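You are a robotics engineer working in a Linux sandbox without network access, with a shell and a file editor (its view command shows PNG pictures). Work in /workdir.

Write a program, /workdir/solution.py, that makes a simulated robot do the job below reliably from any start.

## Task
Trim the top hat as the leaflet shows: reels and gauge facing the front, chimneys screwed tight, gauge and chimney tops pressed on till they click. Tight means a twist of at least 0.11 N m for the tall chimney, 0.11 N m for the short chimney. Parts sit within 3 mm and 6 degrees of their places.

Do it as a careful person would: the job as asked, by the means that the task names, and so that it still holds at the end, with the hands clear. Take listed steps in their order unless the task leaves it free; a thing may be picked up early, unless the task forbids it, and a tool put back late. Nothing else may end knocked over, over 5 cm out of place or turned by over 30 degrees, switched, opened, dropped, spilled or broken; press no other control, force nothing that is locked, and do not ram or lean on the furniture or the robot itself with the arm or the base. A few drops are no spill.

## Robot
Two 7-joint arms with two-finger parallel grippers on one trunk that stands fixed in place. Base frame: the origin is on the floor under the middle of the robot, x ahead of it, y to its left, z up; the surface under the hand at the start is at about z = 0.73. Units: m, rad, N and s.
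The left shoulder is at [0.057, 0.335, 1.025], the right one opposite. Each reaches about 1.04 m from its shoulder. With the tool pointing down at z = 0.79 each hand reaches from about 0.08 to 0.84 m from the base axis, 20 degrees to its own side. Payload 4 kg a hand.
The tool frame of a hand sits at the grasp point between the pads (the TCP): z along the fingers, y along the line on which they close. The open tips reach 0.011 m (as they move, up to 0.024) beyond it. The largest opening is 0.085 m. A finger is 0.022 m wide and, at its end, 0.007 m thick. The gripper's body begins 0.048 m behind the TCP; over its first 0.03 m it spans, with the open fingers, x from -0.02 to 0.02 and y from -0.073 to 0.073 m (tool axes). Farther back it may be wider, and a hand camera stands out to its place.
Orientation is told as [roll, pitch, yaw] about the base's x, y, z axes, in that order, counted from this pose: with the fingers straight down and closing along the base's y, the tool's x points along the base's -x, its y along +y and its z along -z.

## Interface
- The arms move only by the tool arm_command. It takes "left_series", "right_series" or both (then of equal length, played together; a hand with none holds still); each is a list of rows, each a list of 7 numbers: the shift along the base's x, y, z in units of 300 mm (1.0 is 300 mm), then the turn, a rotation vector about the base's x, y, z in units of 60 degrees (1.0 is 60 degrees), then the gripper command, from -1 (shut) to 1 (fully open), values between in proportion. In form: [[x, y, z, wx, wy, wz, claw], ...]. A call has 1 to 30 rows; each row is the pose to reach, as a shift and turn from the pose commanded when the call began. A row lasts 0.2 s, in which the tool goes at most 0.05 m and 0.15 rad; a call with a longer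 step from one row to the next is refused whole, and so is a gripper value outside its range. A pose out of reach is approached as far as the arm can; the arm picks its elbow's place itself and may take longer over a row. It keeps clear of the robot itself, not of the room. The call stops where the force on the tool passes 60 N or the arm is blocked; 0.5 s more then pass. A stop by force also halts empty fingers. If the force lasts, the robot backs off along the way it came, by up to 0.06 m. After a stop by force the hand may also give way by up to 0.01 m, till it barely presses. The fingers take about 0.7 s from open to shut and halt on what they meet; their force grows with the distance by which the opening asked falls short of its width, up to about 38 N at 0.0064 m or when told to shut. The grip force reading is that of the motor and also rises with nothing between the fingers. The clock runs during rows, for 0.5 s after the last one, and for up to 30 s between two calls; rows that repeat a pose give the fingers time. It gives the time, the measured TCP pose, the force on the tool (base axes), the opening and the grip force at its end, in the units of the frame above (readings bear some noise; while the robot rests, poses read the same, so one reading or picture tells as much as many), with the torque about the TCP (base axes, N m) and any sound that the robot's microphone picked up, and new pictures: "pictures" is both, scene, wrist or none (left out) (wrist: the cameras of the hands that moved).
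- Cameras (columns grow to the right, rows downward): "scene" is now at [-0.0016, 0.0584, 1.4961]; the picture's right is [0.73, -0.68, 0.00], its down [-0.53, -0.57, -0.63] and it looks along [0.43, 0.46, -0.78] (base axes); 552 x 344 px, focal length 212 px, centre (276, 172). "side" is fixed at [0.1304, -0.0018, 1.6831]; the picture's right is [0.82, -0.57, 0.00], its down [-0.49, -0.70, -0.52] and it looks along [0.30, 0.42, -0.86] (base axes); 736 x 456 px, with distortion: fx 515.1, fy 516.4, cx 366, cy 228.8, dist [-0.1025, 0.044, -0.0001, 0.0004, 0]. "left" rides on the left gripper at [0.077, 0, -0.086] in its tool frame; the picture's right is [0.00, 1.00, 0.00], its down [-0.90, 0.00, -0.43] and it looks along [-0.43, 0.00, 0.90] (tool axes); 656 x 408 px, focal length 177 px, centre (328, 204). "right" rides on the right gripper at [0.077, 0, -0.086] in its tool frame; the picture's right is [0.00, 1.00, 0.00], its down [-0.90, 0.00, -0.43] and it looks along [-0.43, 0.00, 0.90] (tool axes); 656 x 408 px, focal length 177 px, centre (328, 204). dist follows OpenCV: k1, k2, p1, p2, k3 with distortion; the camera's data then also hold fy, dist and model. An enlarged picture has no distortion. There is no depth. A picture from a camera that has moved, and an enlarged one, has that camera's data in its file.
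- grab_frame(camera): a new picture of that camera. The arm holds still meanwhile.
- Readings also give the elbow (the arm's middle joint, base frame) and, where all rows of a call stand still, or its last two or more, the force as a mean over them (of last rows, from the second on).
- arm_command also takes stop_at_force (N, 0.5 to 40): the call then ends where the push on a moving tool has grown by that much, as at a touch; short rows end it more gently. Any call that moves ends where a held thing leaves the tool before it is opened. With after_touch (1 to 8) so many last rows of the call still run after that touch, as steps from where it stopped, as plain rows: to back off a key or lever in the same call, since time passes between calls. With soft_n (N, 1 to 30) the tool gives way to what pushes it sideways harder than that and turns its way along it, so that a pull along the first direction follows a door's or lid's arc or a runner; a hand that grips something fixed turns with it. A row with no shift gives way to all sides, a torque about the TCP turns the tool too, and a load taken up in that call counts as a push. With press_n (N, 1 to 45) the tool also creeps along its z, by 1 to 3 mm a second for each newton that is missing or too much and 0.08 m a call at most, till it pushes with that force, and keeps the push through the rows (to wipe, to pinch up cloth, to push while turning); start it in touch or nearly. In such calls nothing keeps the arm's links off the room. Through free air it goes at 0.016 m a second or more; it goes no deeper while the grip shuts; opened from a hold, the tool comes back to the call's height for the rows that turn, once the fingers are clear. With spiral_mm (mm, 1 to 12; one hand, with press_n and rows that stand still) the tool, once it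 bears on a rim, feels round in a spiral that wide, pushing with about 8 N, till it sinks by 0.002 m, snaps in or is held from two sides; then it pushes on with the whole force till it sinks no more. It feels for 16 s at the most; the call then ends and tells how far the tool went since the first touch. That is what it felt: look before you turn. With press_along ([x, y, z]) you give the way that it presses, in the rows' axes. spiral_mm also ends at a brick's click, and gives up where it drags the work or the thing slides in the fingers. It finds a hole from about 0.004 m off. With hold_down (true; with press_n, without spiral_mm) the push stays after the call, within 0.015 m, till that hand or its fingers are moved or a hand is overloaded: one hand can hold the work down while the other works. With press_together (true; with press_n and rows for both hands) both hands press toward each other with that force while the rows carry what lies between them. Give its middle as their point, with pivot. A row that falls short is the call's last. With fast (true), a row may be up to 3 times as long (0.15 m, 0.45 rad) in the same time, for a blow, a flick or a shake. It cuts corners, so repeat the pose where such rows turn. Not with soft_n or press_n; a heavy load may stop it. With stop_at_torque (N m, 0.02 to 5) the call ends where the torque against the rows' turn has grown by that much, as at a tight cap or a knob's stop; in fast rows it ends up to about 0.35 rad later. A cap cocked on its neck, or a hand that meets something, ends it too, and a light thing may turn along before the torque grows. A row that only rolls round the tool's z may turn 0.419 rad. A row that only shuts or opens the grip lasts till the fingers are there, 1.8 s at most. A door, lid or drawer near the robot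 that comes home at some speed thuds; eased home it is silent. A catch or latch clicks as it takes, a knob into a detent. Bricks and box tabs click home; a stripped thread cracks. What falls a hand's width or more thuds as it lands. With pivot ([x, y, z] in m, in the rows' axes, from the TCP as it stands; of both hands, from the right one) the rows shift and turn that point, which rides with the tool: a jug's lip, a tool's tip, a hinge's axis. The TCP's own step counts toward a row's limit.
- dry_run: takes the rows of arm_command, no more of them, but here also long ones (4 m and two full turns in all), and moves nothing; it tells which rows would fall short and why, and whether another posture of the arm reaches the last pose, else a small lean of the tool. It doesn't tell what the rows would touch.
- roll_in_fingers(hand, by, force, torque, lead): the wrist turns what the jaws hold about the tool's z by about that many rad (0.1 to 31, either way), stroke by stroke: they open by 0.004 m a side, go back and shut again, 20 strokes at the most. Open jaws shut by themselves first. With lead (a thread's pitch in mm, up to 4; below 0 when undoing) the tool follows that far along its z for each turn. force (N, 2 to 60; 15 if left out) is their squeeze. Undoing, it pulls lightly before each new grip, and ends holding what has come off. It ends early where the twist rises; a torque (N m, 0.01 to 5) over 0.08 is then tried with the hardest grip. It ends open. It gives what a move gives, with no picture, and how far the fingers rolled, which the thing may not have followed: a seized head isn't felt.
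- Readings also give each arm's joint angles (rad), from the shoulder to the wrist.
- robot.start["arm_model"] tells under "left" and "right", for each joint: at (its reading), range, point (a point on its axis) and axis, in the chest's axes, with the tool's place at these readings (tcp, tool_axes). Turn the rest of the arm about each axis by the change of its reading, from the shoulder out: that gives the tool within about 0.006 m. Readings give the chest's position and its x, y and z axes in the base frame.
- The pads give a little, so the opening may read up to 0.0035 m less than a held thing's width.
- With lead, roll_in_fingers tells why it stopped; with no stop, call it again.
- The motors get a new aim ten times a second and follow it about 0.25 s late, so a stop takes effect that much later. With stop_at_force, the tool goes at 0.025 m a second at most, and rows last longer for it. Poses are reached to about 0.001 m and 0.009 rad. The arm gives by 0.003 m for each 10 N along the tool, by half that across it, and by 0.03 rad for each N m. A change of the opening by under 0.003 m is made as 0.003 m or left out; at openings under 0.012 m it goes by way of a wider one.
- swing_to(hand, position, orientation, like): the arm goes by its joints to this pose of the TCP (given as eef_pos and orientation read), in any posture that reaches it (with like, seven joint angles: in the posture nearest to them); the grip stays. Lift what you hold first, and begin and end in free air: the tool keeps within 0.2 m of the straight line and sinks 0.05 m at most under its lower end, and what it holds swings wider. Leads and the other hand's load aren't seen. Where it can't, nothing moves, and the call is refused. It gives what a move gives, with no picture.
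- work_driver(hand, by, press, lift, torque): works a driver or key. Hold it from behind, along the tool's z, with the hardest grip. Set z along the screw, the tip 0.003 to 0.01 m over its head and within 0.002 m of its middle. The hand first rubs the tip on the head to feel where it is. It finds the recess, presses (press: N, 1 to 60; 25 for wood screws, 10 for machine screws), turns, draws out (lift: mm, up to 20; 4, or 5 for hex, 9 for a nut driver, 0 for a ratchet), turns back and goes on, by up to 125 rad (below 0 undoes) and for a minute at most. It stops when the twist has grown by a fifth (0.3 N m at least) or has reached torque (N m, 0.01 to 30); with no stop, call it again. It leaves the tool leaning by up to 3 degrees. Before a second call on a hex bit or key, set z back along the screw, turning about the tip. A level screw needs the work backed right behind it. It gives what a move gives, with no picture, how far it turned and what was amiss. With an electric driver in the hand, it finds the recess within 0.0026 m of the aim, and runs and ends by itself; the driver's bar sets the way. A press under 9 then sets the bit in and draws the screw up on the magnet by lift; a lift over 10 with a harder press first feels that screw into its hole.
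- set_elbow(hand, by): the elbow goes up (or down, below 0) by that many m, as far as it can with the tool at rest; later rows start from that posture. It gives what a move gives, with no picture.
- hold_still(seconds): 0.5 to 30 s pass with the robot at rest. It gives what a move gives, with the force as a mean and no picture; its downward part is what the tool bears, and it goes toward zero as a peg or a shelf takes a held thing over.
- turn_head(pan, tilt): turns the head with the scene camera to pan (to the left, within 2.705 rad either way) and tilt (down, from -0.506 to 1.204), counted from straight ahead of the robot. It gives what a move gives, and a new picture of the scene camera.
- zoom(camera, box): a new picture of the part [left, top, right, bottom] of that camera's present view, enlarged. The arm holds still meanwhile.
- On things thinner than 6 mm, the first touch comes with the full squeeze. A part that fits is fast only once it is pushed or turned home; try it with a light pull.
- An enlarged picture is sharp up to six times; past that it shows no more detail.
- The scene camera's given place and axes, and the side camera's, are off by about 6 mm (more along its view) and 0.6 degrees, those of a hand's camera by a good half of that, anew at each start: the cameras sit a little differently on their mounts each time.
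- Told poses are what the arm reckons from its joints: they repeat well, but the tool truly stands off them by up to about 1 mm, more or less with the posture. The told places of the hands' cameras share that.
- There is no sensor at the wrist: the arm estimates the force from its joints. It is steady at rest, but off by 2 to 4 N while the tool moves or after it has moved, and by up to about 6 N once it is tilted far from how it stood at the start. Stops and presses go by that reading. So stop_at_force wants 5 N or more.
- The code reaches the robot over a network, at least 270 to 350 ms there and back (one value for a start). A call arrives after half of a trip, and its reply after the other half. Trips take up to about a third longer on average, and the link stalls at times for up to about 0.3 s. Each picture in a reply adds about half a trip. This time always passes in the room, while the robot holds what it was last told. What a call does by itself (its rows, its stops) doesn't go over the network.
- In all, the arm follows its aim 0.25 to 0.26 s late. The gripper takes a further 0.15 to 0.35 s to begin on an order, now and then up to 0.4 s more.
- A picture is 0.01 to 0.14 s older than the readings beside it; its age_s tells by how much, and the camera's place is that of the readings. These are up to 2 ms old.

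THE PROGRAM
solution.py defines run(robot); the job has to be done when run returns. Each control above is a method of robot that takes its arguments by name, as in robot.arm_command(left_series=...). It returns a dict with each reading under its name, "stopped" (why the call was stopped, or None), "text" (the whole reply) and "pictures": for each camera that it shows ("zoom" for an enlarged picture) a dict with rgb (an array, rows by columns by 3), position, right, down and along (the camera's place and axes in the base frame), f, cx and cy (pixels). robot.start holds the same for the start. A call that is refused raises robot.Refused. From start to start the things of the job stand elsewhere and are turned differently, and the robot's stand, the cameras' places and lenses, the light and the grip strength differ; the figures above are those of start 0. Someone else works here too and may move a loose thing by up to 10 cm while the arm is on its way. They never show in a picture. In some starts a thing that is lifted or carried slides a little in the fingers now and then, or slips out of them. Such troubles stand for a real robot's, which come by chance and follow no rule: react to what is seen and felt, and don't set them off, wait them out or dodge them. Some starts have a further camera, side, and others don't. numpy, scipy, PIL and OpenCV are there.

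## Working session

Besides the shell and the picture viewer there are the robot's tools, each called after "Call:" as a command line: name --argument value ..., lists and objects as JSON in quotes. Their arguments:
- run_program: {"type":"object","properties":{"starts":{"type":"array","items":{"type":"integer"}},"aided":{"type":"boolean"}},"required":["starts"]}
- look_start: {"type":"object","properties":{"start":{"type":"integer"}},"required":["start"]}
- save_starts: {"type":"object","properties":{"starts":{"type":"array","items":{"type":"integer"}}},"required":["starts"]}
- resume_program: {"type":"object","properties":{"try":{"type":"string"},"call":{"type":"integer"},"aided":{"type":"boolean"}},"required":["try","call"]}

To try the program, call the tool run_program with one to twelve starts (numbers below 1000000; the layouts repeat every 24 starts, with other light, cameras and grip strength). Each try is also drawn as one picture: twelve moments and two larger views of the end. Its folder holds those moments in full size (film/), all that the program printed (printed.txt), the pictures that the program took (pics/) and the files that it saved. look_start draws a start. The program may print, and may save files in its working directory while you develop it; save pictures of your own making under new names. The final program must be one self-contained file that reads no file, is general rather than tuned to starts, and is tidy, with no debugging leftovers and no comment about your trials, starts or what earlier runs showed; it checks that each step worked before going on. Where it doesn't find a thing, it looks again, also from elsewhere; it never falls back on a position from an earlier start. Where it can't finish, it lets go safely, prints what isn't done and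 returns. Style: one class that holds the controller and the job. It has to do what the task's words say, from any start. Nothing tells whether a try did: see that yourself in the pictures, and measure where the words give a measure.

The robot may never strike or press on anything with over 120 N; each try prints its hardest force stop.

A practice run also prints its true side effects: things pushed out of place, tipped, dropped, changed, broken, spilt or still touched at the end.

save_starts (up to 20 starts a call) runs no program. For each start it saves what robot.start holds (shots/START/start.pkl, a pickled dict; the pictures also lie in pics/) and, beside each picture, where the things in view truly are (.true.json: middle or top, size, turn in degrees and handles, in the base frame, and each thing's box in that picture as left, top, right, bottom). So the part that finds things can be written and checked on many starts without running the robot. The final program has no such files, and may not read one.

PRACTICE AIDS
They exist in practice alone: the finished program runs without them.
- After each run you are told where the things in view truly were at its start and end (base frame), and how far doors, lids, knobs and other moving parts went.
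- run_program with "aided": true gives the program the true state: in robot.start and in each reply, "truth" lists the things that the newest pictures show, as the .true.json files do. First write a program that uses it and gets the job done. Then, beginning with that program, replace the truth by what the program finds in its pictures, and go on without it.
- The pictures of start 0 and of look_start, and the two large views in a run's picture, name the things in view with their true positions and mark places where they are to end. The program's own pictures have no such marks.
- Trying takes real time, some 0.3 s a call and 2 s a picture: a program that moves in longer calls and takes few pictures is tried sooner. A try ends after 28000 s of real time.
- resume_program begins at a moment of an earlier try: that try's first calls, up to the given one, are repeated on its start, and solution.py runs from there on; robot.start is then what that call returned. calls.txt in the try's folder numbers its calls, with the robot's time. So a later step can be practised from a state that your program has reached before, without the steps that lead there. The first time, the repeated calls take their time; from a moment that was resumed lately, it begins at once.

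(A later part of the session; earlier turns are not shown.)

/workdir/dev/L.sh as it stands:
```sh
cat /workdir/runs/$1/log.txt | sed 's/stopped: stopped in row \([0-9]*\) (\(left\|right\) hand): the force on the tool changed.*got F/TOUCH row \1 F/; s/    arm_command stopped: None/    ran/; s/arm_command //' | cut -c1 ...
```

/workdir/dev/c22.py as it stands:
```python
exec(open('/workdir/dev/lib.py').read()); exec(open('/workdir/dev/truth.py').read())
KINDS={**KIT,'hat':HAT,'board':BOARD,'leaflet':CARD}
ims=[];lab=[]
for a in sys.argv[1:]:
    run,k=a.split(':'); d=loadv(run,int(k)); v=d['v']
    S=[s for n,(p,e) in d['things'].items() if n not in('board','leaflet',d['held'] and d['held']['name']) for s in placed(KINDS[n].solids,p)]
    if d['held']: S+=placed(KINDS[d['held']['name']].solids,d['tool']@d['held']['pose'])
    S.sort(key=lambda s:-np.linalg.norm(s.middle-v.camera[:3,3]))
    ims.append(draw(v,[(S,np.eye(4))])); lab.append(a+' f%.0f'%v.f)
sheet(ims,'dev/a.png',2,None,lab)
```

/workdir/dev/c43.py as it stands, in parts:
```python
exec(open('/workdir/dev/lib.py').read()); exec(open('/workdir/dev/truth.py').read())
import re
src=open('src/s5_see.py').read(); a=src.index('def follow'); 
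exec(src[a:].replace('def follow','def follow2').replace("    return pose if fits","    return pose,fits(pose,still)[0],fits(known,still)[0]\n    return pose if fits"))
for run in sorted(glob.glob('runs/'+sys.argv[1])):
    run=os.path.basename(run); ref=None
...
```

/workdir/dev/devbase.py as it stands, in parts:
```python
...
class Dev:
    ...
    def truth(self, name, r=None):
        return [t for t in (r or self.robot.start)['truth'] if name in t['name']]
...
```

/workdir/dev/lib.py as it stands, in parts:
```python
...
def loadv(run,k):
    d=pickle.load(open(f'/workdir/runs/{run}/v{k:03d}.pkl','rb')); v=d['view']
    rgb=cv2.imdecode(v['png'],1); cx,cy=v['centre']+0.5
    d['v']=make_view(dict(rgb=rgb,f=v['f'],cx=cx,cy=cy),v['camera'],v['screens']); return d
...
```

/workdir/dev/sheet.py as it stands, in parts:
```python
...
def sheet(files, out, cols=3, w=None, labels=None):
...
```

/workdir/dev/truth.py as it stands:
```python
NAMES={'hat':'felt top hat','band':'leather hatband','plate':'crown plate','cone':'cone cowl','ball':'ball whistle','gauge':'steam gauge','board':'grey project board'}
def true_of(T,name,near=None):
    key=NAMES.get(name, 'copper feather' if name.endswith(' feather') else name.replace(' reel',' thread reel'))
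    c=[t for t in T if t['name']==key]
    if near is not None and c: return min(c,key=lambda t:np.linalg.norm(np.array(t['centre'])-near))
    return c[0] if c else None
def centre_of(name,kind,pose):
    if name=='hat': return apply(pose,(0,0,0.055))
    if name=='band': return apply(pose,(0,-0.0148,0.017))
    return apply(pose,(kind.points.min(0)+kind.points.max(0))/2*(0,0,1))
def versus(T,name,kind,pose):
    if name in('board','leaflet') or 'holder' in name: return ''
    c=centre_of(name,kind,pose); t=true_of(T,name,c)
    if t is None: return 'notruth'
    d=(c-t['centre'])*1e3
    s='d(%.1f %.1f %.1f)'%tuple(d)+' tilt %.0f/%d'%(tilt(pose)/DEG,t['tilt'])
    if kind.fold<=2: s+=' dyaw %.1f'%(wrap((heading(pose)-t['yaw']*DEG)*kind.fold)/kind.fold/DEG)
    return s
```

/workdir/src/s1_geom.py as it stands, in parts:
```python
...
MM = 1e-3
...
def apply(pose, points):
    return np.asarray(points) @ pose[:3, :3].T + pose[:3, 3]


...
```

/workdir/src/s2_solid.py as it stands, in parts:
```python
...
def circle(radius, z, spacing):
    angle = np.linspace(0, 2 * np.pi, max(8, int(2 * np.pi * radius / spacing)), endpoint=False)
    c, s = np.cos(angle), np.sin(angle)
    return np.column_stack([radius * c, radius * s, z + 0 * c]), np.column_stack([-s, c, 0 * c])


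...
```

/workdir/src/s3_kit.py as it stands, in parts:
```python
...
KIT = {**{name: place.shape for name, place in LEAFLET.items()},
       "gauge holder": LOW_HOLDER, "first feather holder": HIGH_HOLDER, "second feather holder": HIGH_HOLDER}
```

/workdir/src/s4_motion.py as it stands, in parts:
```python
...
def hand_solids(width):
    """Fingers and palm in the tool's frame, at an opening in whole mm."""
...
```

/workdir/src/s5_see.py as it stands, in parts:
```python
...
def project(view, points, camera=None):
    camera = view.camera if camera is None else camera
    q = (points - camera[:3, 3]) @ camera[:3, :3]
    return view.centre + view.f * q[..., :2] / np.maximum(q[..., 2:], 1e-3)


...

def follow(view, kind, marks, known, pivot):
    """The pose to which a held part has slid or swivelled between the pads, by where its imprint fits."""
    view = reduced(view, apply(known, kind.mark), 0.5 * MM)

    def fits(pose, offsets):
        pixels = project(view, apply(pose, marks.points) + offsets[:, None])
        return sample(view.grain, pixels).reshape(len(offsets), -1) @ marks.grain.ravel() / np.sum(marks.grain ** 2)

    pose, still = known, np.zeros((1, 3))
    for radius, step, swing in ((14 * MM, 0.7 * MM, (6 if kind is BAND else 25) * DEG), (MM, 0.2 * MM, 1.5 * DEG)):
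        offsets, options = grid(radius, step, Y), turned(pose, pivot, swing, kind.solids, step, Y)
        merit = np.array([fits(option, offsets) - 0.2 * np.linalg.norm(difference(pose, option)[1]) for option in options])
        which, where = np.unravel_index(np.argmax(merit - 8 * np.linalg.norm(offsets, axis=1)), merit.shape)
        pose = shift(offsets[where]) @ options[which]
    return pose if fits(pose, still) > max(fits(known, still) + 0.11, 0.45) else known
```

Call:
run_program --starts '[28,29,34,35]' --aided true

```text
start 28: the program ran to its end; ended at 639 s after 339 calls; force stops 0; side effects: none; picture: runs/040_start28/film.png
truly, at the start (base frame, m): felt top hat middle [0.788, 0.091, 0.794], turned -135.0 degrees; leather hatband middle [1.019, 0.316, 0.756], turned -16.0 degrees; red thread reel middle [0.51, -0.013, 0.757], turned -135.0 degrees; yellow thread reel middle [0.594, 0.072, 0.757], turned -135.0 degrees; green thread reel middle [0.486, -0.06, 0.757], turned -125.0 degrees; blue thread reel middle [0.552, 0.03, 0.757], turned -135.0 degrees; purple thread reel middle [0.522, -0.089, 0.757], turned 52.0 degrees; copper feather middle [0.698, -0.178, 0.8], turned -135.0 degrees; copper feather middle [0.656, -0.221, 0.8], turned -135.0 degrees; crown plate middle [0.649, -0.087, 0.748], turned -135.0 degrees; tall chimney middle [0.603, -0.182, 0.773], turned -135.0 degrees; cone cowl middle [0.504, -0.209, 0.751], turned -16.0 degrees; short chimney middle [0.557, -0.137, 0.762], turned -135.0 degrees; ball whistle middle [0.499, -0.126, 0.752], turned -136.0 degrees; steam gauge middle [0.748, -0.121, 0.769], turned -135.0 degrees; grey project board middle [0.788, 0.091, 0.746], turned -135.0 degrees
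truly, at the end (base frame, m): felt top hat middle [0.788, 0.091, 0.794], turned -135.0 degrees; leather hatband middle [0.779, 0.1, 0.76], turned -136.0 degrees; red thread reel middle [0.804, 0.201, 0.764], turned -111.0 degrees; yellow thread reel middle [0.754, 0.197, 0.764], turned -146.0 degrees; green thread reel middle [0.71, 0.17, 0.764], turned -97.0 degrees; blue thread reel middle [0.454, -0.08, 0.757], turned 88.0 degrees; purple thread reel middle [0.522, -0.089, 0.757], turned 52.0 degrees; copper feather middle [0.699, -0.178, 0.8], turned -135.0 degrees; copper feather middle [0.656, -0.221, 0.8], turned -135.0 degrees; crown plate middle [0.649, -0.087, 0.748], turned -135.0 degrees; tall chimney middle [0.603, -0.182, 0.773], turned -135.0 degrees; cone cowl middle [0.504, -0.209, 0.751], turned -16.0 degrees; short chimney middle [0.557, -0.137, 0.762], turned -135.0 degrees; ball whistle middle [0.499, -0.126, 0.752], turned -136.0 degrees; steam gauge middle [0.748, -0.121, 0.769], turned -135.0 degrees
Stopped: the blue reel won't go onto its place.
Not done: blue reel, purple reel, plate, short chimney, tall chimney, cone, ball, gauge, right feather, left feather.
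real 1469 s, sim 639 s, pictures 101

start 29: the program ran to its end; ended at 1315 s after 689 calls; force stops 0; side effects: none; picture: runs/040_start29/film.png
truly, at the start (base frame, m): felt top hat middle [0.75, 0.056, 0.794], turned -136.0 degrees; leather hatband middle [0.988, 0.269, 0.756], turned -48.0 degrees; red thread reel middle [0.469, -0.043, 0.757], turned -136.0 degrees; yellow thread reel middle [0.555, 0.041, 0.757], turned -136.0 degrees; green thread reel middle [0.43, -0.088, 0.757], turned -136.0 degrees; blue thread reel middle [0.512, -0.001, 0.757], turned -136.0 degrees; purple thread reel middle [0.486, -0.11, 0.757], turned -136.0 degrees; copper feather middle [0.654, -0.212, 0.8], turned -136.0 degrees; copper feather middle [0.611, -0.254, 0.8], turned -136.0 degrees; crown plate middle [0.661, -0.329, 0.745], turned -79.0 degrees; tall chimney middle [0.559, -0.214, 0.773], turned -136.0 degrees; cone cowl middle [0.434, -0.199, 0.751], turned -43.0 degrees; short chimney middle [0.513, -0.167, 0.762], turned -136.0 degrees; ball whistle middle [0.606, -0.083, 0.752], turned 75.0 degrees; steam gauge middle [0.704, -0.156, 0.769], turned -136.0 degrees
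truly, at the end (base frame, m): felt top hat middle [0.751, 0.052, 0.794], turned -113.0 degrees; leather hatband middle [0.739, 0.058, 0.76], turned -113.0 degrees; red thread reel middle [0.722, 0.161, 0.764], turned -116.0 degrees; yellow thread reel middle [0.677, 0.136, 0.764], turned -124.0 degrees; green thread reel middle [0.648, 0.095, 0.764], turned -52.0 degrees; blue thread reel middle [0.639, 0.045, 0.764], turned 56.0 degrees; purple thread reel middle [0.654, -0.004, 0.764], turned -17.0 degrees; copper feather middle [0.654, -0.212, 0.8], turned -136.0 degrees; copper feather middle [0.611, -0.254, 0.8], turned -136.0 degrees; crown plate middle [0.748, 0.054, 0.84], turned -113.0 degrees; tall chimney middle [0.779, 0.077, 0.868], turned -43.0 degrees; cone cowl middle [0.779, 0.077, 0.904], turned 24.0 degrees; short chimney middle [0.753, 0.014, 0.857], turned -128.0 degrees; ball whistle middle [0.753, 0.014, 0.883], turned -173.0 degrees; steam gauge middle [0.736, 0.049, 0.855], turned -102.0 degrees; grey project board middle [0.75, 0.055, 0.746], turned -136.0 degrees
FAILED the gauge isn't on the hat
real 3458 s, sim 1315 s, pictures 178

start 34: the program ran to its end; ended at 1237 s after 521 calls; force stops 0; side effects: none; picture: runs/040_start34/film.png
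truly, at the start (base frame, m): felt top hat middle [0.757, 0.004, 0.794], turned -135.0 degrees; leather hatband middle [0.954, 0.227, 0.756], turned 56.0 degrees; red thread reel middle [0.478, -0.1, 0.757], turned -135.0 degrees; yellow thread reel middle [0.563, -0.014, 0.757], turned -135.0 degrees; green thread reel middle [0.439, -0.146, 0.757], turned -135.0 degrees; blue thread reel middle [0.52, -0.057, 0.757], turned -135.0 degrees; purple thread reel middle [0.511, -0.162, 0.757], turned 50.0 degrees; copper feather middle [0.666, -0.265, 0.8], turned -135.0 degrees; copper feather middle [0.624, -0.308, 0.8], turned -135.0 degrees; crown plate middle [0.685, -0.354, 0.745], turned 134.0 degrees; tall chimney middle [0.571, -0.269, 0.773], turned -135.0 degrees; cone cowl middle [0.517, -0.289, 0.751], turned 175.0 degrees; short chimney middle [0.525, -0.223, 0.762], turned -135.0 degrees; ball whistle middle [0.459, -0.252, 0.752], turned -7.0 degrees; steam gauge middle [0.716, -0.208, 0.769], turned -135.0 degrees
truly, at the end (base frame, m): felt top hat middle [0.754, 0.002, 0.794], turned -135.0 degrees; leather hatband middle [0.744, 0.014, 0.76], turned -134.0 degrees; red thread reel middle [0.766, 0.117, 0.764], turned -134.0 degrees; yellow thread reel middle [0.716, 0.111, 0.764], turned -145.0 degrees; green thread reel middle [0.673, 0.083, 0.764], turned -99.0 degrees; blue thread reel middle [0.647, 0.04, 0.764], turned -73.0 degrees; purple thread reel middle [0.642, -0.011, 0.764], turned 133.0 degrees; copper feather middle [0.743, -0.096, 0.809], turned 174.0 degrees; copper feather middle [0.854, 0.018, 0.809], turned -82.0 degrees; crown plate middle [0.751, 0.004, 0.84], turned -135.0 degrees; tall chimney middle [0.789, 0.015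, 0.868], turned -95.0 degrees; cone cowl middle [0.789, 0.015, 0.904], turned -170.0 degrees; short chimney middle [0.741, -0.033, 0.857], turned -154.0 degrees; ball whistle middle [0.741, -0.033, 0.883], turned -71.0 degrees; steam gauge middle [0.736, 0.02, 0.864], turned -135.0 degrees
The hat is trimmed.
real 2939 s, sim 1237 s, pictures 134

start 35: the program ran to its end; ended at 1320 s after 463 calls; force stops 0; side effects: none; picture: runs/040_start35/film.png
truly, at the start (base frame, m): felt top hat middle [0.39, 0.605, 0.794], turned -89.0 degrees; leather hatband middle [0.397, 0.965, 0.756], turned -41.0 degrees; red thread reel middle [0.269, 0.334, 0.757], turned -89.0 degrees; yellow thread reel middle [0.267, 0.454, 0.757], turned -89.0 degrees; green thread reel middle [0.274, 0.274, 0.757], turned -89.0 degrees; blue thread reel middle [0.268, 0.394, 0.757], turned -89.0 degrees; purple thread reel middle [0.329, 0.299, 0.757], turned -89.0 degrees; copper feather middle [0.518, 0.352, 0.8], turned -89.0 degrees; copper feather middle [0.519, 0.292, 0.8], turned -89.0 degrees; crown plate middle [0.419, 0.38, 0.748], turned -89.0 degrees; tall chimney middle [0.454, 0.281, 0.773], turned -89.0 degrees; cone cowl middle [0.348, 0.212, 0.751], turned 71.0 degrees; short chimney middle [0.404, 0.27, 0.752], turned 117.0 degrees; ball whistle middle [0.669, 0.298, 0.743], turned -79.0 degrees; steam gauge middle [0.494, 0.404, 0.746], turned -115.0 degrees; grey project board middle [0.39, 0.605, 0.746], turned -89.0 degrees
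truly, at the end (base frame, m): felt top hat middle [0.393, 0.608, 0.794], turned -93.0 degrees; leather hatband middle [0.378, 0.609, 0.76], turned -93.0 degrees; red thread reel middle [0.327, 0.7, 0.764], turned 22.0 degrees; yellow thread reel middle [0.294, 0.662, 0.764], turned -12.0 degrees; green thread reel middle [0.28, 0.613, 0.764], turned 73.0 degrees; blue thread reel middle [0.288, 0.563, 0.764], turned 39.0 degrees; purple thread reel middle [0.319, 0.522, 0.764], turned 32.0 degrees; copper feather middle [0.518, 0.352, 0.8], turned -89.0 degrees; copper feather middle [0.519, 0.292, 0.8], turned -89.0 degrees; crown plate middle [0.388, 0.608, 0.84], turned -93.0 degrees; tall chimney middle [0.411, 0.641, 0.868], turned -105.0 degrees; cone cowl middle [0.411, 0.641, 0.904], turned 174.0 degrees; short chimney middle [0.407, 0.573, 0.857], turned -82.0 degrees; ball whistle middle [0.407, 0.573, 0.883], turned -22.0 degrees; steam gauge middle [0.526, 0.427, 0.763], turned -16.0 degrees; grey project board middle [0.39, 0.605, 0.746], turned -89.0 degrees
Stopped: the gauge is nowhere to be seen.
Not done: gauge, right feather, left feather.
real 2809 s, sim 1320 s, pictures 161
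```

```bash
cd /workdir; sh dev/L.sh 040_start28 150 | sed -n '/calibrated/p;/BRING green/,$p' | grep -v "BRING\|grip" | head -70
```

```text
[12|32] calibrated left ['left'] [ 3.5  1.3 -4.6] [-0.1  -0.34 -0.03] d(-1.1 0.2 -0.1) tilt 0/0 dyaw 0.8
[21|55] calibrated right ['left', 'right'] [-2.5  0.6  5.9] [-0.15 -0.17 -0.07] d(-0.7 0.9 -0.0) tilt 0/0 dyaw -0.1
[104|275] PLAN green reel left lean 0/0 w 27.5  0.6s
[106|280]   locate v44 green reel True 0.77 0.77 moved [0.5 1.2 0. ] 0.0 err d(-0.0 0.8 -0.0) tilt 0/0
[110|285]   ref v45 SLID [-1.2 -0.   0. ] true-est tool [ 2.   0.1 -0. ] tilt 0/0
[113|291]   inhand v46  true-est tool [ 2.  -0.4 -1.7] tilt 0/0
[114|291]   locate v47 band True 0.57 0.57 0.58 moved [-0.2  0.1  0. ] 0.0 err d(-0.6 1.1 -0.0) tilt 0/0 dyaw 0.5
[116|297]     TOUCH row 5 F [1.4 0.9 0.5] 
[119|300]   inhand v48  true-est tool [ 2.4  0.2 -0. ] tilt 0/0
[120|300]   locate v49 band True 0.49 0.49 0.53 moved [0.8 0.1 0. ] 0.0 err d(0.2 1.2 -0.0) tilt 0/0 dyaw 0.5
[122|305]     TOUCH row 5 F [1.1 1.1 0. ] 
[123|306]   BLIND v49  true-est tool [-49.2   0.6  -9.7] tilt 0/0
[125|309]     TOUCH row 5 F [ 0.7  0.4 -0.5] 
[126|310]   BLIND v49  true-est tool [-50.2   1.6 -10.2] tilt 0/0
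[128|314]   put: above goal [-1.4 -0.1  0.3]
[131|317]   locate v50 band True 0.77 0.76 0.00 moved [-0.6  0.4  0. ] 0.1 err d(0.6 1.6 -0.0) tilt 0/0 dyaw 0.6
[131|317]   seating v50 green reel True 0.74 0.75 0.68 TRUE in hat [  -1 -111   25] foot 7 yaw 38 tilt 0
[131|317] PLAN blue reel left lean 0/0 w 27.5  0.7s
[134|323]   locate v51 blue reel True 0.73 0.73 moved [0.2 1.1 0. ] 0.0 err d(-0.6 0.9 -0.0) tilt 0/0
[138|328]   ref v52 SLID [-0.8  0.   0. ] true-est tool [ 1.8  0.1 -0.1] tilt 0/0
[141|333]   inhand v53 SLID [-4.3  3.4 -3.3] true-est tool [ 6.3  0.9 -4.2] tilt 0/3
[142|333]   locate v54 band True 0.65 0.65 0.56 moved [-0.4  0.7  0. ] 0.2 err d(0.2 2.3 -0.0) tilt 0/0 dyaw 0.8
[144|338]     TOUCH row 6 F [1.7 1.3 1.1] 
[147|342]   inhand v55  true-est tool [ 6.6  0.8 -3. ] tilt 3/0
[148|342]   locate v56 band True 0.56 0.56 0.60 moved [ 0.2 -0.3  0. ] 0.2 err d(0.4 2.0 -0.0) tilt 0/0 dyaw 1.0
[150|347]     TOUCH row 5 F [ 0.  -0.1 -0.5] 
[152|348]   inhand v57  true-est tool [ 6.2  0.6 -3.9] tilt 3/0
[154|352]     TOUCH row 6 F [1.  0.7 0.3] 
[155|354]   BLIND v57  true-est tool [ 4.1  0.9 -3.9] tilt 3/1
[157|357]     TOUCH row 6 F [0.6 2.  1.4] 
[159|358]   inhand v58  true-est tool [ 6.7  0.2 -4.3] tilt 2/0
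[161|363]     TOUCH row 6 F [0.6 0.5 1.2] 
[164|366]   inhand v59  true-est tool [ 6.2  0.3 -3.3] tilt 2/0
[165|366]   locate v60 band True 0.55 0.55 0.61 moved [-0.3  0.   0. ] 0.1 err d(0.1 2.0 -0.0) tilt 0/0 dyaw 1.0
[167|371]     TOUCH row 6 F [-0.7  1.   1.8] 
[169|373]   inhand v61  true-est tool [ 6.9  0.6 -3.5] tilt 2/0
[171|377]     TOUCH row 6 F [0.4 0.7 0.2] 
[172|378]     TOUCH row 3 F [-0.2  2.   1.5] 
[173|380]     TOUCH row 4 F [0.7 1.3 0.7] 
[175|381]   inhand v62  true-est tool [ 6.5  0.7 -3.7] tilt 2/0
[177|386]     TOUCH row 6 F [-0.2  2.6  1. ] 
[178|387] TROUBLE the blue reel won't go onto its place
[180|391]   inhand v63  true-est tool [ 6.4  0.7 -4.4] tilt 2/0
[182|395]   put: above goal [ 0.2 -1.2 -0.8]
[184|398] PLAN blue reel left lean 0/0 w 27.5  0.6s
[186|401]   locate v64 blue reel True 0.47 0.78 moved [ 7.  -2.1  0. ] 0.0 err d(0.6 1.5 0.0) tilt 0/0
[186|401] PLAN blue reel left lean 0/0 w 27.5  0.6s
[188|404]   locate v65 blue reel True 0.77 0.77 moved [-0.7  0.4  0. ] 0.0 err d(-0.0 1.9 0.0) tilt 0/0
[192|409]   ref v66 SLID [-0.4 -0.  -0. ] true-est tool [2.5 0.1 0. ] tilt 1/0
[195|415]   inhand v67 SLID [-4.2  3.4 -3.3] true-est tool [ 6.7  0.9 -3.9] tilt 0/3
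[196|415]   locate v68 band True 0.66 0.66 0.58 moved [ 0.2 -0.   0. ] 0.3 err d(0.4 2.1 -0.0) tilt 0/0 dyaw 0.7
[198|420]     TOUCH row 5 F [-0.5  0.9  0.8] 
[201|423]   inhand v69  true-est tool [ 5.5 -0.1 -3.1] tilt 3/0
[202|423]   locate v70 band True 0.53 0.54 0.60 moved [ 0.2 -0.3  0. ] 0.4 err d(-0.5 1.8 -0.0) tilt 0/0 dyaw 1.1
[204|429]     TOUCH row 6 F [-0.7  1.5 -0.1] 
[205|430]   BLIND v70  true-est tool [-38.4 -22.7 -15.9] tilt 3/0
[207|433]     TOUCH row 4 F [-0.6  1.4  1.9] 
[208|434]   BLIND v70  true-est tool [-39.6 -22.3 -16.8] tilt 3/0
[210|437]     TOUCH row 6 F [0.4 1.2 0.8] 
[212|439]   inhand v71  true-est tool [ 6.   0.8 -3.7] tilt 3/0
[214|443]     TOUCH row 6 F [-0.7  1.2  1.6] 
[217|446]   inhand v72  true-est tool [ 6.2  0.7 -3. ] tilt 3/0
[218|446]   locate v73 band True 0.52 0.52 0.58 moved [-0.3  0.4  0. ] 0.1 err d(-0.8 2.1 -0.0) tilt 0/0 dyaw 1.2
[220|452]     TOUCH row 6 F [-0.6  0.6 -0.3] 
[222|453]   inhand v74  true-est tool [ 6.8  0.5 -3.7] tilt 3/0
[224|457]     TOUCH row 5 F [0.6 1.6 0.1] 
[226|459]   inhand v75  true-est tool [ 6.5  0.5 -2.9] tilt 3/0
[228|463]     TOUCH row 6 F [-0.8  2.1 -0.1] 
[229|464] TROUBLE the blue reel won't go onto its place
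[232|470]   inhand v76  true-est tool [ 5.6  0.6 -3.5] tilt 3/0
```

```bash
cd /workdir; python3 dev/c22.py 040_start28:52 040_start28:53 040_start28:45 040_start28:46; for r in 040_start29 040_start34 040_start35; do echo $r; grep -h "SLID \|TROUBLE\|TOUCH" runs/$r/log.txt | grep -v "ref v" | cut -c1-130 | head -40; done
```

```text
040_start29
[74|220]   inhand v34 SLID [0.  0.9 0. ] true-est tool [ 0.7  1.3 -0.7] tilt 0/0
[131|313]   inhand v53 SLID [-4.1  3.6 -3.5] true-est tool [ 5.3  0.3 -2.6] tilt 0/4
[171|371] TROUBLE the blue reel won't go onto its place
[186|395]   inhand v67 SLID [-3.8  3.2 -3.3] true-est tool [ 4.   1.4 -3.1] tilt 0/3
[214|435]   inhand v74 SLID [-0.3  0.4 -4.8] true-est tool [ 4.3  1.1 -3.2] tilt 3/5
[221|445]   inhand v76 SLID [-5.3 -0.9 -5.8] true-est tool [ 8.5  0.9 -6. ] tilt 3/6
[232|462] TROUBLE the blue reel won't go onto its place
[234|466]   inhand v78 SLID [ 4.7 -2.7  5.4] true-est tool [ 4.4  0.5 -3.3] tilt 8/5
[247|487]   inhand v81 SLID [-4.2  4.  -2.8] true-est tool [ 3.4  0.9 -3.7] tilt 0/3
[255|499]   inhand v83 SLID [ 0.5 -0.6 -5.8] true-est tool [ 2.8  0.1 -3.1] tilt 4/6
[299|564] TROUBLE the blue reel won't go onto its place
[314|588]   inhand v95 SLID [-3.7  3.1 -2.8] true-est tool [ 3.7  0.2 -4.5] tilt 1/3
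[322|599]   inhand v97 SLID [ 0.5 -0.3 -3.8] true-est tool [ 4.7  0.9 -3.7] tilt 2/4
[368|683] TROUBLE the plate slipped out of the fingers
[573|1142]   inhand v143 SLID [0.  0.9 0. ] true-est tool [0.1 0.6 1.3] tilt 0/0
[609|1190] TROUBLE the ball won't go onto its place
[613|1198] TROUBLE the ball slipped out of the fingers
[666|1283]   inhand v170 SLID [ 2.5 -1.3  3.6] true-est tool [-2.5  1.1  0.7] tilt 2/4
[674|1295]   inhand v172 SLID [ 2.1  0.5 -7.7] true-est tool [-3.8  1.  -3.1] tilt 20/8
[679|1301]   inhand v174 SLID [0.7 0.  0. ] true-est tool [-5.2  1.1 -3.7] tilt 14/0
[686|1312] TROUBLE the gauge isn't on the hat
[689|1315] TROUBLE the gauge isn't on the hat
040_start34
[80|291] TROUBLE the band isn't where it was
[104|352]   inhand v47 SLID [-1.3  3.2 -1.4] true-est tool [1.2 0.8 0.1] tilt 2/1
[118|381] TROUBLE the red reel slipped out of the fingers
[193|509]   inhand v77 SLID [ 0.1 -3.5  1.3] true-est tool [ 0.2 -1.2  0.8] tilt 0/1
[296|752]   inhand v94 SLID [0.3 0.8 1.1] true-est tool [ 0.4  0.2 -0.1] tilt 0/1
040_start35
[48|171]   inhand v26 SLID [-0.5  0.9 -0.5] true-est tool [ 0.7 -1.5  0.7] tilt 0/0
[317|831]   inhand v90 SLID [-4.5  5.7 -1.5] true-est tool [ 5.8 -8.9 -6.2] tilt 52/1
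[325|850] TROUBLE the gauge isn't where it was
[462|1310] TROUBLE the gauge is nowhere to be seen
```

View /workdir/dev/a.png

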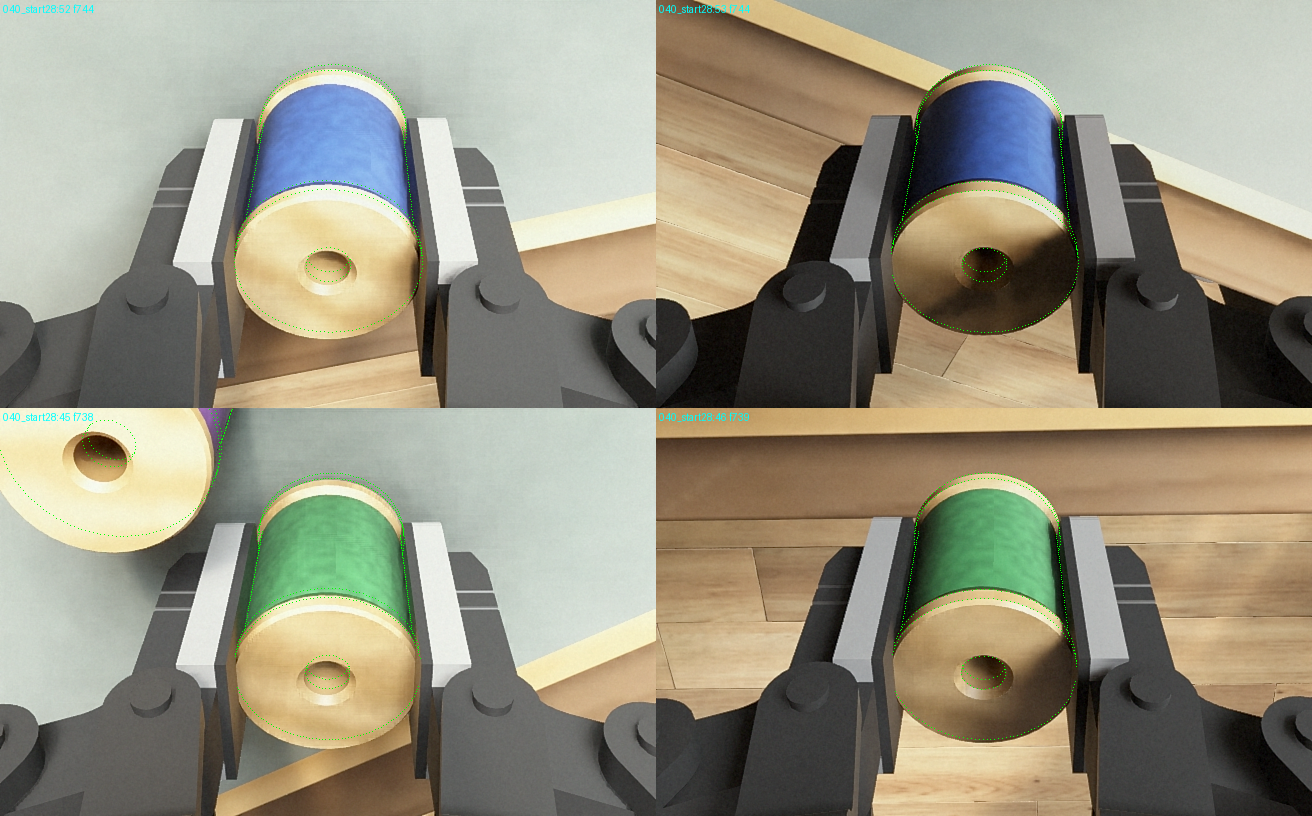

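```bash
cd /workdir; cat > dev/c50.py <<'E'
exec(open('/workdir/dev/lib.py').read()); exec(open('/workdir/dev/truth.py').read())
src=open('src/s5_see.py').read(); a=src.index('def follow'); 
exec(src[a:].replace('def follow','def follow2').replace("    return pose if fits","    return pose,fits(pose,still)[0],fits(known,still)[0]\n    return pose if fits"))
ims=[];lab=[]
def dots(v,marks,pose):
    im=(255*(v.rgb/255)**0.6).astype(np.uint8); im=cv2.resize(im,None,fx=2,fy=2,interpolation=cv2.INTER_CUBIC)
    for p,g in zip(project(v,apply(pose,marks.points)),marks.grain):
        if np.linalg.norm(g)>0.15: cv2.circle(im,np.int32(2*p+1).tolist(),1,(255,0,255),-1)
    c=np.int32(2*project(v,apply(pose,marks.points)).mean(0)); x=np.clip(c[0]-220,0,1312-440); y=np.clip(c[1]-290,0,816-620); return im[y:y+620,x:x+440]
for a in sys.argv[1:]:
    run,k=a.split(':'); d=loadv(run,int(k)); v=d['v']; h=d['held']; kind=KIT[h['name']]
    v.camera,v.screens=d['mount'],hand_solids(round(d['width']/MM))
    pose,x,y=follow2(v,kind,h['imprint'],h['pose'],12*MM*Z)
    ims+=[dots(v,h['imprint'],h['pose']),dots(v,h['imprint'],pose)]; lab+=[a+' %.2f'%y,'%.2f'%x]
sheet(ims,'dev/a.png',4,None,lab)
E
python3 dev/c50.py 040_start28:53 040_start29:53 040_start34:77 040_start29:170
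```

```text
(no output)
```

View /workdir/dev/a.png

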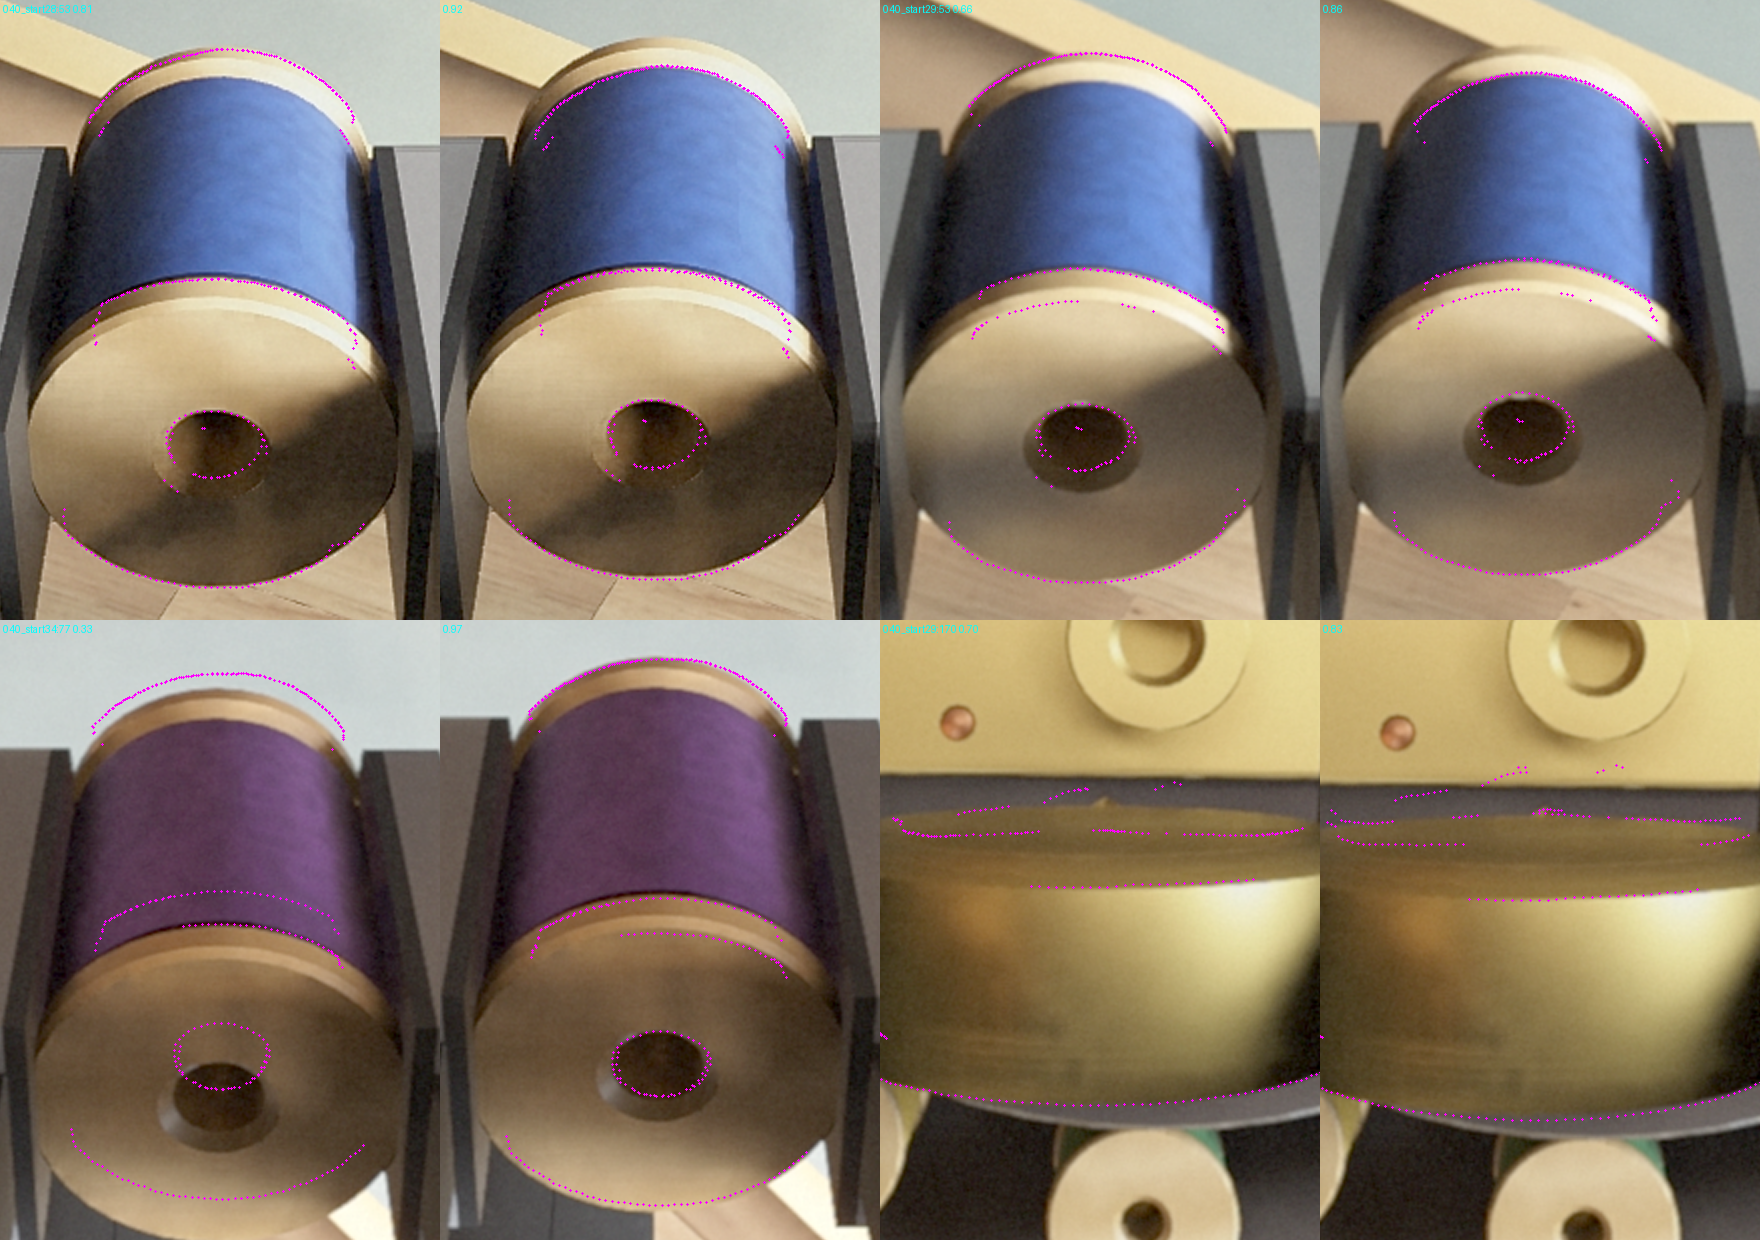

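```bash
cd /workdir; sh dev/L.sh 040_start29 150 | sed -n '/BRING plate/,$p' | grep -v "BRING\|grip" | cut -c1-125 | sed -n '1,28p;/PLAN cone/,$p'
```

```text
[356|653] PLAN plate right lean 22/20 w 20.0  0.1s
[359|666] swing left [-1.84  0.48 -1.84  1.67  0.46  1.61  0.04] psi 43
[362|674]   locate v107 plate True 0.81 0.81 moved [ 1.6 -1.5 -1.8] 1.7 err d(0.4 -0.9 -0.5) tilt 5/5 dyaw -0.1
[366|679]   ref v108  true-est tool [ 1.2 -0.1 -0.1] tilt 5/5
[368|683]     stopped: stopped in row 7 (right hand): the held thing left the tool; the commanded pose is now the measured on
[368|683] TROUBLE the plate slipped out of the fingers
[374|690] round 109 111 right [337. 197.] ['plate']
[374|690]   ok plae 0.78 missing []
[374|690] PLAN plate right lean 22/20 w 20.0  0.1s
[376|694]   locate v112 plate True 0.83 0.83 moved [-0.6 -0.1 -0.7] 1.7 err d(0.3 -1.0 -1.1) tilt 6/5 dyaw 0.2
[380|699]   ref v113  true-est tool [ 1.5  0.1 -0.6] tilt 5/6
[383|707]   inhand v114  true-est tool [ 1.3  0.2 -0.1] tilt 1/0
[384|707]   locate v115 hat True 0.73 0.72 0.67 moved [-0.8 -1.7  0. ] 0.8 err d(-0.2 -0.9 0.1) tilt 0/0 dyaw 0.3
[386|715]   put: above goal [-0.2  0.4  0.4]
[389|718]   locate v116 hat True 0.67 0.67 0.72 moved [0.1 0.6 0. ] 0.3 err d(-1.2 -0.4 0.1) tilt 0/0 dyaw -0.5
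[389|718]   seating v116 plate True 0.85 0.85 0.47 TRUE in hat [  1  -4 101] foot 92 yaw 0 tilt 0
[389|718] PLAN short chimney right lean 15/15 w 27.5  0.2s
[392|724]   locate v117 short chimney True 0.74 0.74 moved [-0.   0.3  0. ] 0.0 err d(-0.8 -1.0 0.1) tilt 0/0
[396|730]   ref v118 SLID [0. 0. 0.] true-est tool [ 1.1 -0.3  0.4] tilt 0/0
[399|736]   inhand v119  true-est tool [ 0.9  0.2 -0.4] tilt 1/0
[400|736]   locate v120 hat True 0.69 0.69 0.68 moved [ 0.1 -0.1  0. ] 0.3 err d(-1.1 -0.5 0.1) tilt 0/0 dyaw -0.8
[402|741]   put: above goal [-0.5 -0.3  3.3]
[405|744]   locate v121 hat True 0.76 0.76 0.91 moved [-0.4  0.   0. ] 0.2 err d(-0.5 -0.5 0.1) tilt 0/0 dyaw -0.6
[405|744]   seating v121 short chimney True 0.58 0.53 0.64 TRUE in hat [ 35  16 122] foot 99 yaw 1 tilt 0
[405|744] SCREW short chimney
[408|755]   locate v122 short chimney True 0.70 0.70 0.62 moved [0.4 0.9 0. ] 0.1 err d(-0.4 1.4 0.5) tilt 0/0
[458|893]   locate v123 plate True 0.68 0.67 0.95 moved [0.8 0.5 0. ] 2.1 err d(0.1 0.2 0.1) tilt 0/0 dyaw 0.1
[458|893]   twists 0 0.04! lean 15 TRUE in hat [ 34  16 118] foot 95 yaw -17 tilt 0 hat -137.0
[540|1088] PLAN cone left lean 15/15 w 34.0  0.0s
[542|1094]   locate v135 cone True 0.94 0.94 moved [0.7 0.8 0. ] 0.0 err d(0.3 0.2 0.1) tilt 0/0
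[546|1099]   ref v136 SLID [-0.3 -0.1 -0. ] true-est tool [0.4 0.8 0.2] tilt 0/0
[549|1106]   inhand v137  true-est tool [0.2 0.9 0.4] tilt 0/0
[550|1106]   locate v138 tall chimney True 0.68 0.68 0.53 moved [-0.4 -0.8  0. ] 0.5 err d(-0.0 0.2 0.6) tilt 0/0
[552|1112]   put: above goal [-0.  -0.   0.5]
[555|1115]   locate v139 tall chimney True 0.67 0.67 0.53 moved [ 0.4 -1.2  0. ] 0.8 err d(0.3 -1.0 0.6) tilt 0/0
[555|1115]   seating v139 cone True 0.62 0.62 0.50 TRUE in hat [-34  17 166] foot 154 yaw 136 tilt 0
[555|1115] PRESS cone
[557|1118]   locate v140 cone True 0.72 0.72 0.77 moved [-0.8  1.2  0. ] 0.1 err d(-0.4 1.2 0.1) tilt 0/0
[563|1127]     ran F [-4.6 -2.1 15.8] ['heard: snap']
[564|1129]   pressed lean 19 True
[564|1129] PLAN ball left lean 15/15 w 22.0  0.0s
[566|1132]   locate v141 ball True 0.63 0.63 moved [-0.9  1.   0. ] 0.0 err d(0.4 0.7 0.4) tilt 0/0
[570|1137]   ref v142 SLID [0. 0. 0.] true-est tool [0.7 1.4 0.6] tilt 1/0
[573|1142]   inhand v143 SLID [0.  0.9 0. ] true-est tool [0.1 0.6 1.3] tilt 0/0
[574|1142]   locate v144 short chimney True 0.56 0.56 0.55 moved [-0.6 -1.2  0. ] 0.0 err d(-0.2 0.2 0.6) tilt 0/0
[576|1148]     TOUCH row 4 F [-2.7 -1.1  1.1] 
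[579|1152]   inhand v145  true-est tool [-0.7  0.5  2.7] tilt 0/0
[580|1152]   locate v146 short chimney True 0.56 0.56 0.54 moved [0.1 0.6 0. ] 0.1 err d(-0.1 0.9 0.6) tilt 0/0
[582|1157]     TOUCH row 5 F [-0.8 -2.9  1.2] 
[584|1158]   inhand v147  true-est tool [-0.1  0.8  2.1] tilt 1/0
[586|1162]     TOUCH row 5 F [-1.4 -1.7  2.5] 
[588|1163]   inhand v148  true-est tool [-0.3 -0.1  1.7] tilt 5/0
[590|1166]     TOUCH row 5 F [-0.4 -1.1  1.4] 
[592|1168]   inhand v149  true-est tool [0.1 0.9 2.9] tilt 1/0
[594|1171]     TOUCH row 5 F [-1.3 -0.6  2.6] 
[597|1174]   inhand v150  true-est tool [0.1 1.2 1.8] tilt 1/0
[598|1174]   locate v151 short chimney True 0.57 0.57 0.54 moved [-0.1 -0.1  0. ] 0.1 err d(0.8 0.7 0.6) tilt 0/0
[600|1180]     TOUCH row 6 F [-0.6 -0.6  3.4] 
[602|1181]   inhand v152  true-est tool [-0.5  0.2  1.8] tilt 2/0
[604|1184]     TOUCH row 6 F [-0.9 -2.   0.6] 
[606|1186]   inhand v153  true-est tool [-0.  -0.2  2.1] tilt 3/0
[608|1189]     TOUCH row 5 F [-0.9 -1.8  0.5] 
[609|1190] TROUBLE the ball won't go onto its place
[612|1197]   inhand v154  true-est tool [-27.3   3.   13.3] tilt 0/0
[613|1198]     stopped: stopped in row 1 (left hand): the held thing left the tool; the commanded pose is now the measured on
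[613|1198] TROUBLE the ball slipped out of the fingers
[619|1206] round 155 157 left [ 326. -123.] ['ball']
[619|1206]   ok ball 0.70 missing []
[619|1206] PLAN ball left lean 15/15 w 22.0  0.0s
[621|1211]   locate v158 ball True 0.69 0.70 moved [1.3 0.7 0. ] 0.0 err d(0.7 1.0 0.4) tilt 0/0
[625|1216]   ref v159  true-est tool [ 0.8 -0.2  0.6] tilt 0/0
[628|1222]   inhand v160  true-est tool [0.6 0.3 0.4] tilt 1/0
[629|1222]   locate v161 short chimney True 0.55 0.55 0.52 moved [ 0.1 -0.2  0. ] 0.0 err d(-0.1 0.6 0.6) tilt 0/0
[631|1227]     TOUCH row 5 F [-0.9 -2.6  4.1] 
[634|1231]   inhand v162  true-est tool [ 0.4 -0.   0.3] tilt 1/0
[635|1231]   locate v163 short chimney True 0.56 0.56 0.54 moved [ 0.1 -0.2  0. ] 0.0 err d(0.0 0.4 0.6) tilt 0/0
[637|1237]     TOUCH row 5 F [-0.9 -2.2  3.2] 
[639|1239]   inhand v164  true-est tool [ 0.7 -0.3  0.5] tilt 2/0
[641|1242]     TOUCH row 5 F [-2.7 -0.6  3. ] 
[643|1244]   inhand v165  true-est tool [0.4 0.3 0.5] tilt 2/0
[645|1249]   put: above goal [-1.4 -0.5 -0. ]
[648|1252]   locate v166 short chimney True 0.56 0.56 0.46 moved [-0.5  1.4  0. ] 0.0 err d(-0.5 1.8 0.6) tilt 0/0
[648|1252]   seating v166 ball True 0.83 0.84 0.59 TRUE in hat [ 35  16 145] foot 132 yaw -60 tilt 0
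[648|1252] PRESS ball
[650|1255]   locate v167 ball True 0.62 0.62 0.86 moved [ 0.1 -1.8  0. ] 0.2 err d(0.6 -0.1 0.4) tilt 0/0
[656|1265]     ran F [-3.7 -0.1 15. ] ['heard: snap']
[657|1267]   pressed lean 20 True
[657|1267] PLAN gauge left lean 30/30 w 38.0  0.1s
[659|1270]   locate v168 gauge True 0.73 0.73 0.71 moved [0.8 1.4 0. ] 0.8 err d(0.0 0.5 0.1) tilt 0/0 dyaw 0.2
[663|1276]   ref v169  true-est tool [ 0.2 -0.1  0.2] tilt 2/0
[666|1283]   inhand v170 SLID [ 2.5 -1.3  3.6] true-est tool [-2.5  1.1  0.7] tilt 2/4
[667|1283]   locate v171 plate True 0.55 0.55 0.76 moved [-0.6  3.7  0. ] 0.2 err d(-0.4 1.2 0.1) tilt 0/0 dyaw 0.9
[669|1289]     TOUCH row 7 F [-2.1 -1.2  5.9] 
[670|1290]     TOUCH row 2 F [-1.3 -3.8  4.1] 
[671|1292]     TOUCH row 5 F [ 0.2 -2.3  1.5] 
[674|1295]   inhand v172 SLID [ 2.1  0.5 -7.7] true-est tool [-3.8  1.  -3.1] tilt 20/8
[675|1295]   locate v173 plate True 0.55 0.56 0.72 moved [ 1.3 -0.5  0. ] 0.2 err d(-0.1 0.7 0.1) tilt 0/0 dyaw 0.7
[677|1300]     TOUCH row 5 F [-1.2 -3.9  2.5] 
[679|1301]   inhand v174 SLID [0.7 0.  0. ] true-est tool [-5.2  1.1 -3.7] tilt 14/0
[681|1305]     TOUCH row 7 F [-4.6 -1.6  4.2] 
[681|1305]   put: above goal [-0.1  0.2  1.8]
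[684|1308]   locate v175 plate True 0.68 0.68 0.91 moved [ 0.6 -0.   0. ] 0.1 err d(0.5 0.7 0.1) tilt 0/0 dyaw 0.8
[684|1308]   seating v175 gauge False 0.08 0.13 0.19 TRUE in hat [  8 -14 117] foot 89 yaw 9 tilt 122
[686|1312]   locate v176 plate True 0.49 0.48 0.68 moved [ 0.3 -0.1  0. ] 0.4 err d(0.8 0.5 0.1) tilt 0/0 dyaw 0.4
[686|1312]   seating v176 gauge False 0.18 0.22 0.18 TRUE in hat [  9 -13 116] foot 89 yaw 11 tilt 120
[686|1312] TROUBLE the gauge isn't on the hat
[687|1312]   locate v177 plate True 0.49 0.48 0.66 moved [-0.  -0.2  0. ] 0.1 err d(0.8 0.4 0.1) tilt 0/0 dyaw 0.4
[687|1312]   seating v177 gauge False 0.18 0.28 0.19 TRUE in hat [  9 -13 116] foot 89 yaw 11 tilt 120
[689|1315]   locate v178 plate True 0.44 0.43 0.67 moved [-0.6 -0.2  0. ] 0.1 err d(0.2 0.2 0.1) tilt 0/0 dyaw 0.5
[689|1315]   seating v178 gauge False 0.12 0.28 0.19 TRUE in hat [  9 -13 116] foot 89 yaw 11 tilt 120
[689|1315] TROUBLE the gauge isn't on the hat
```

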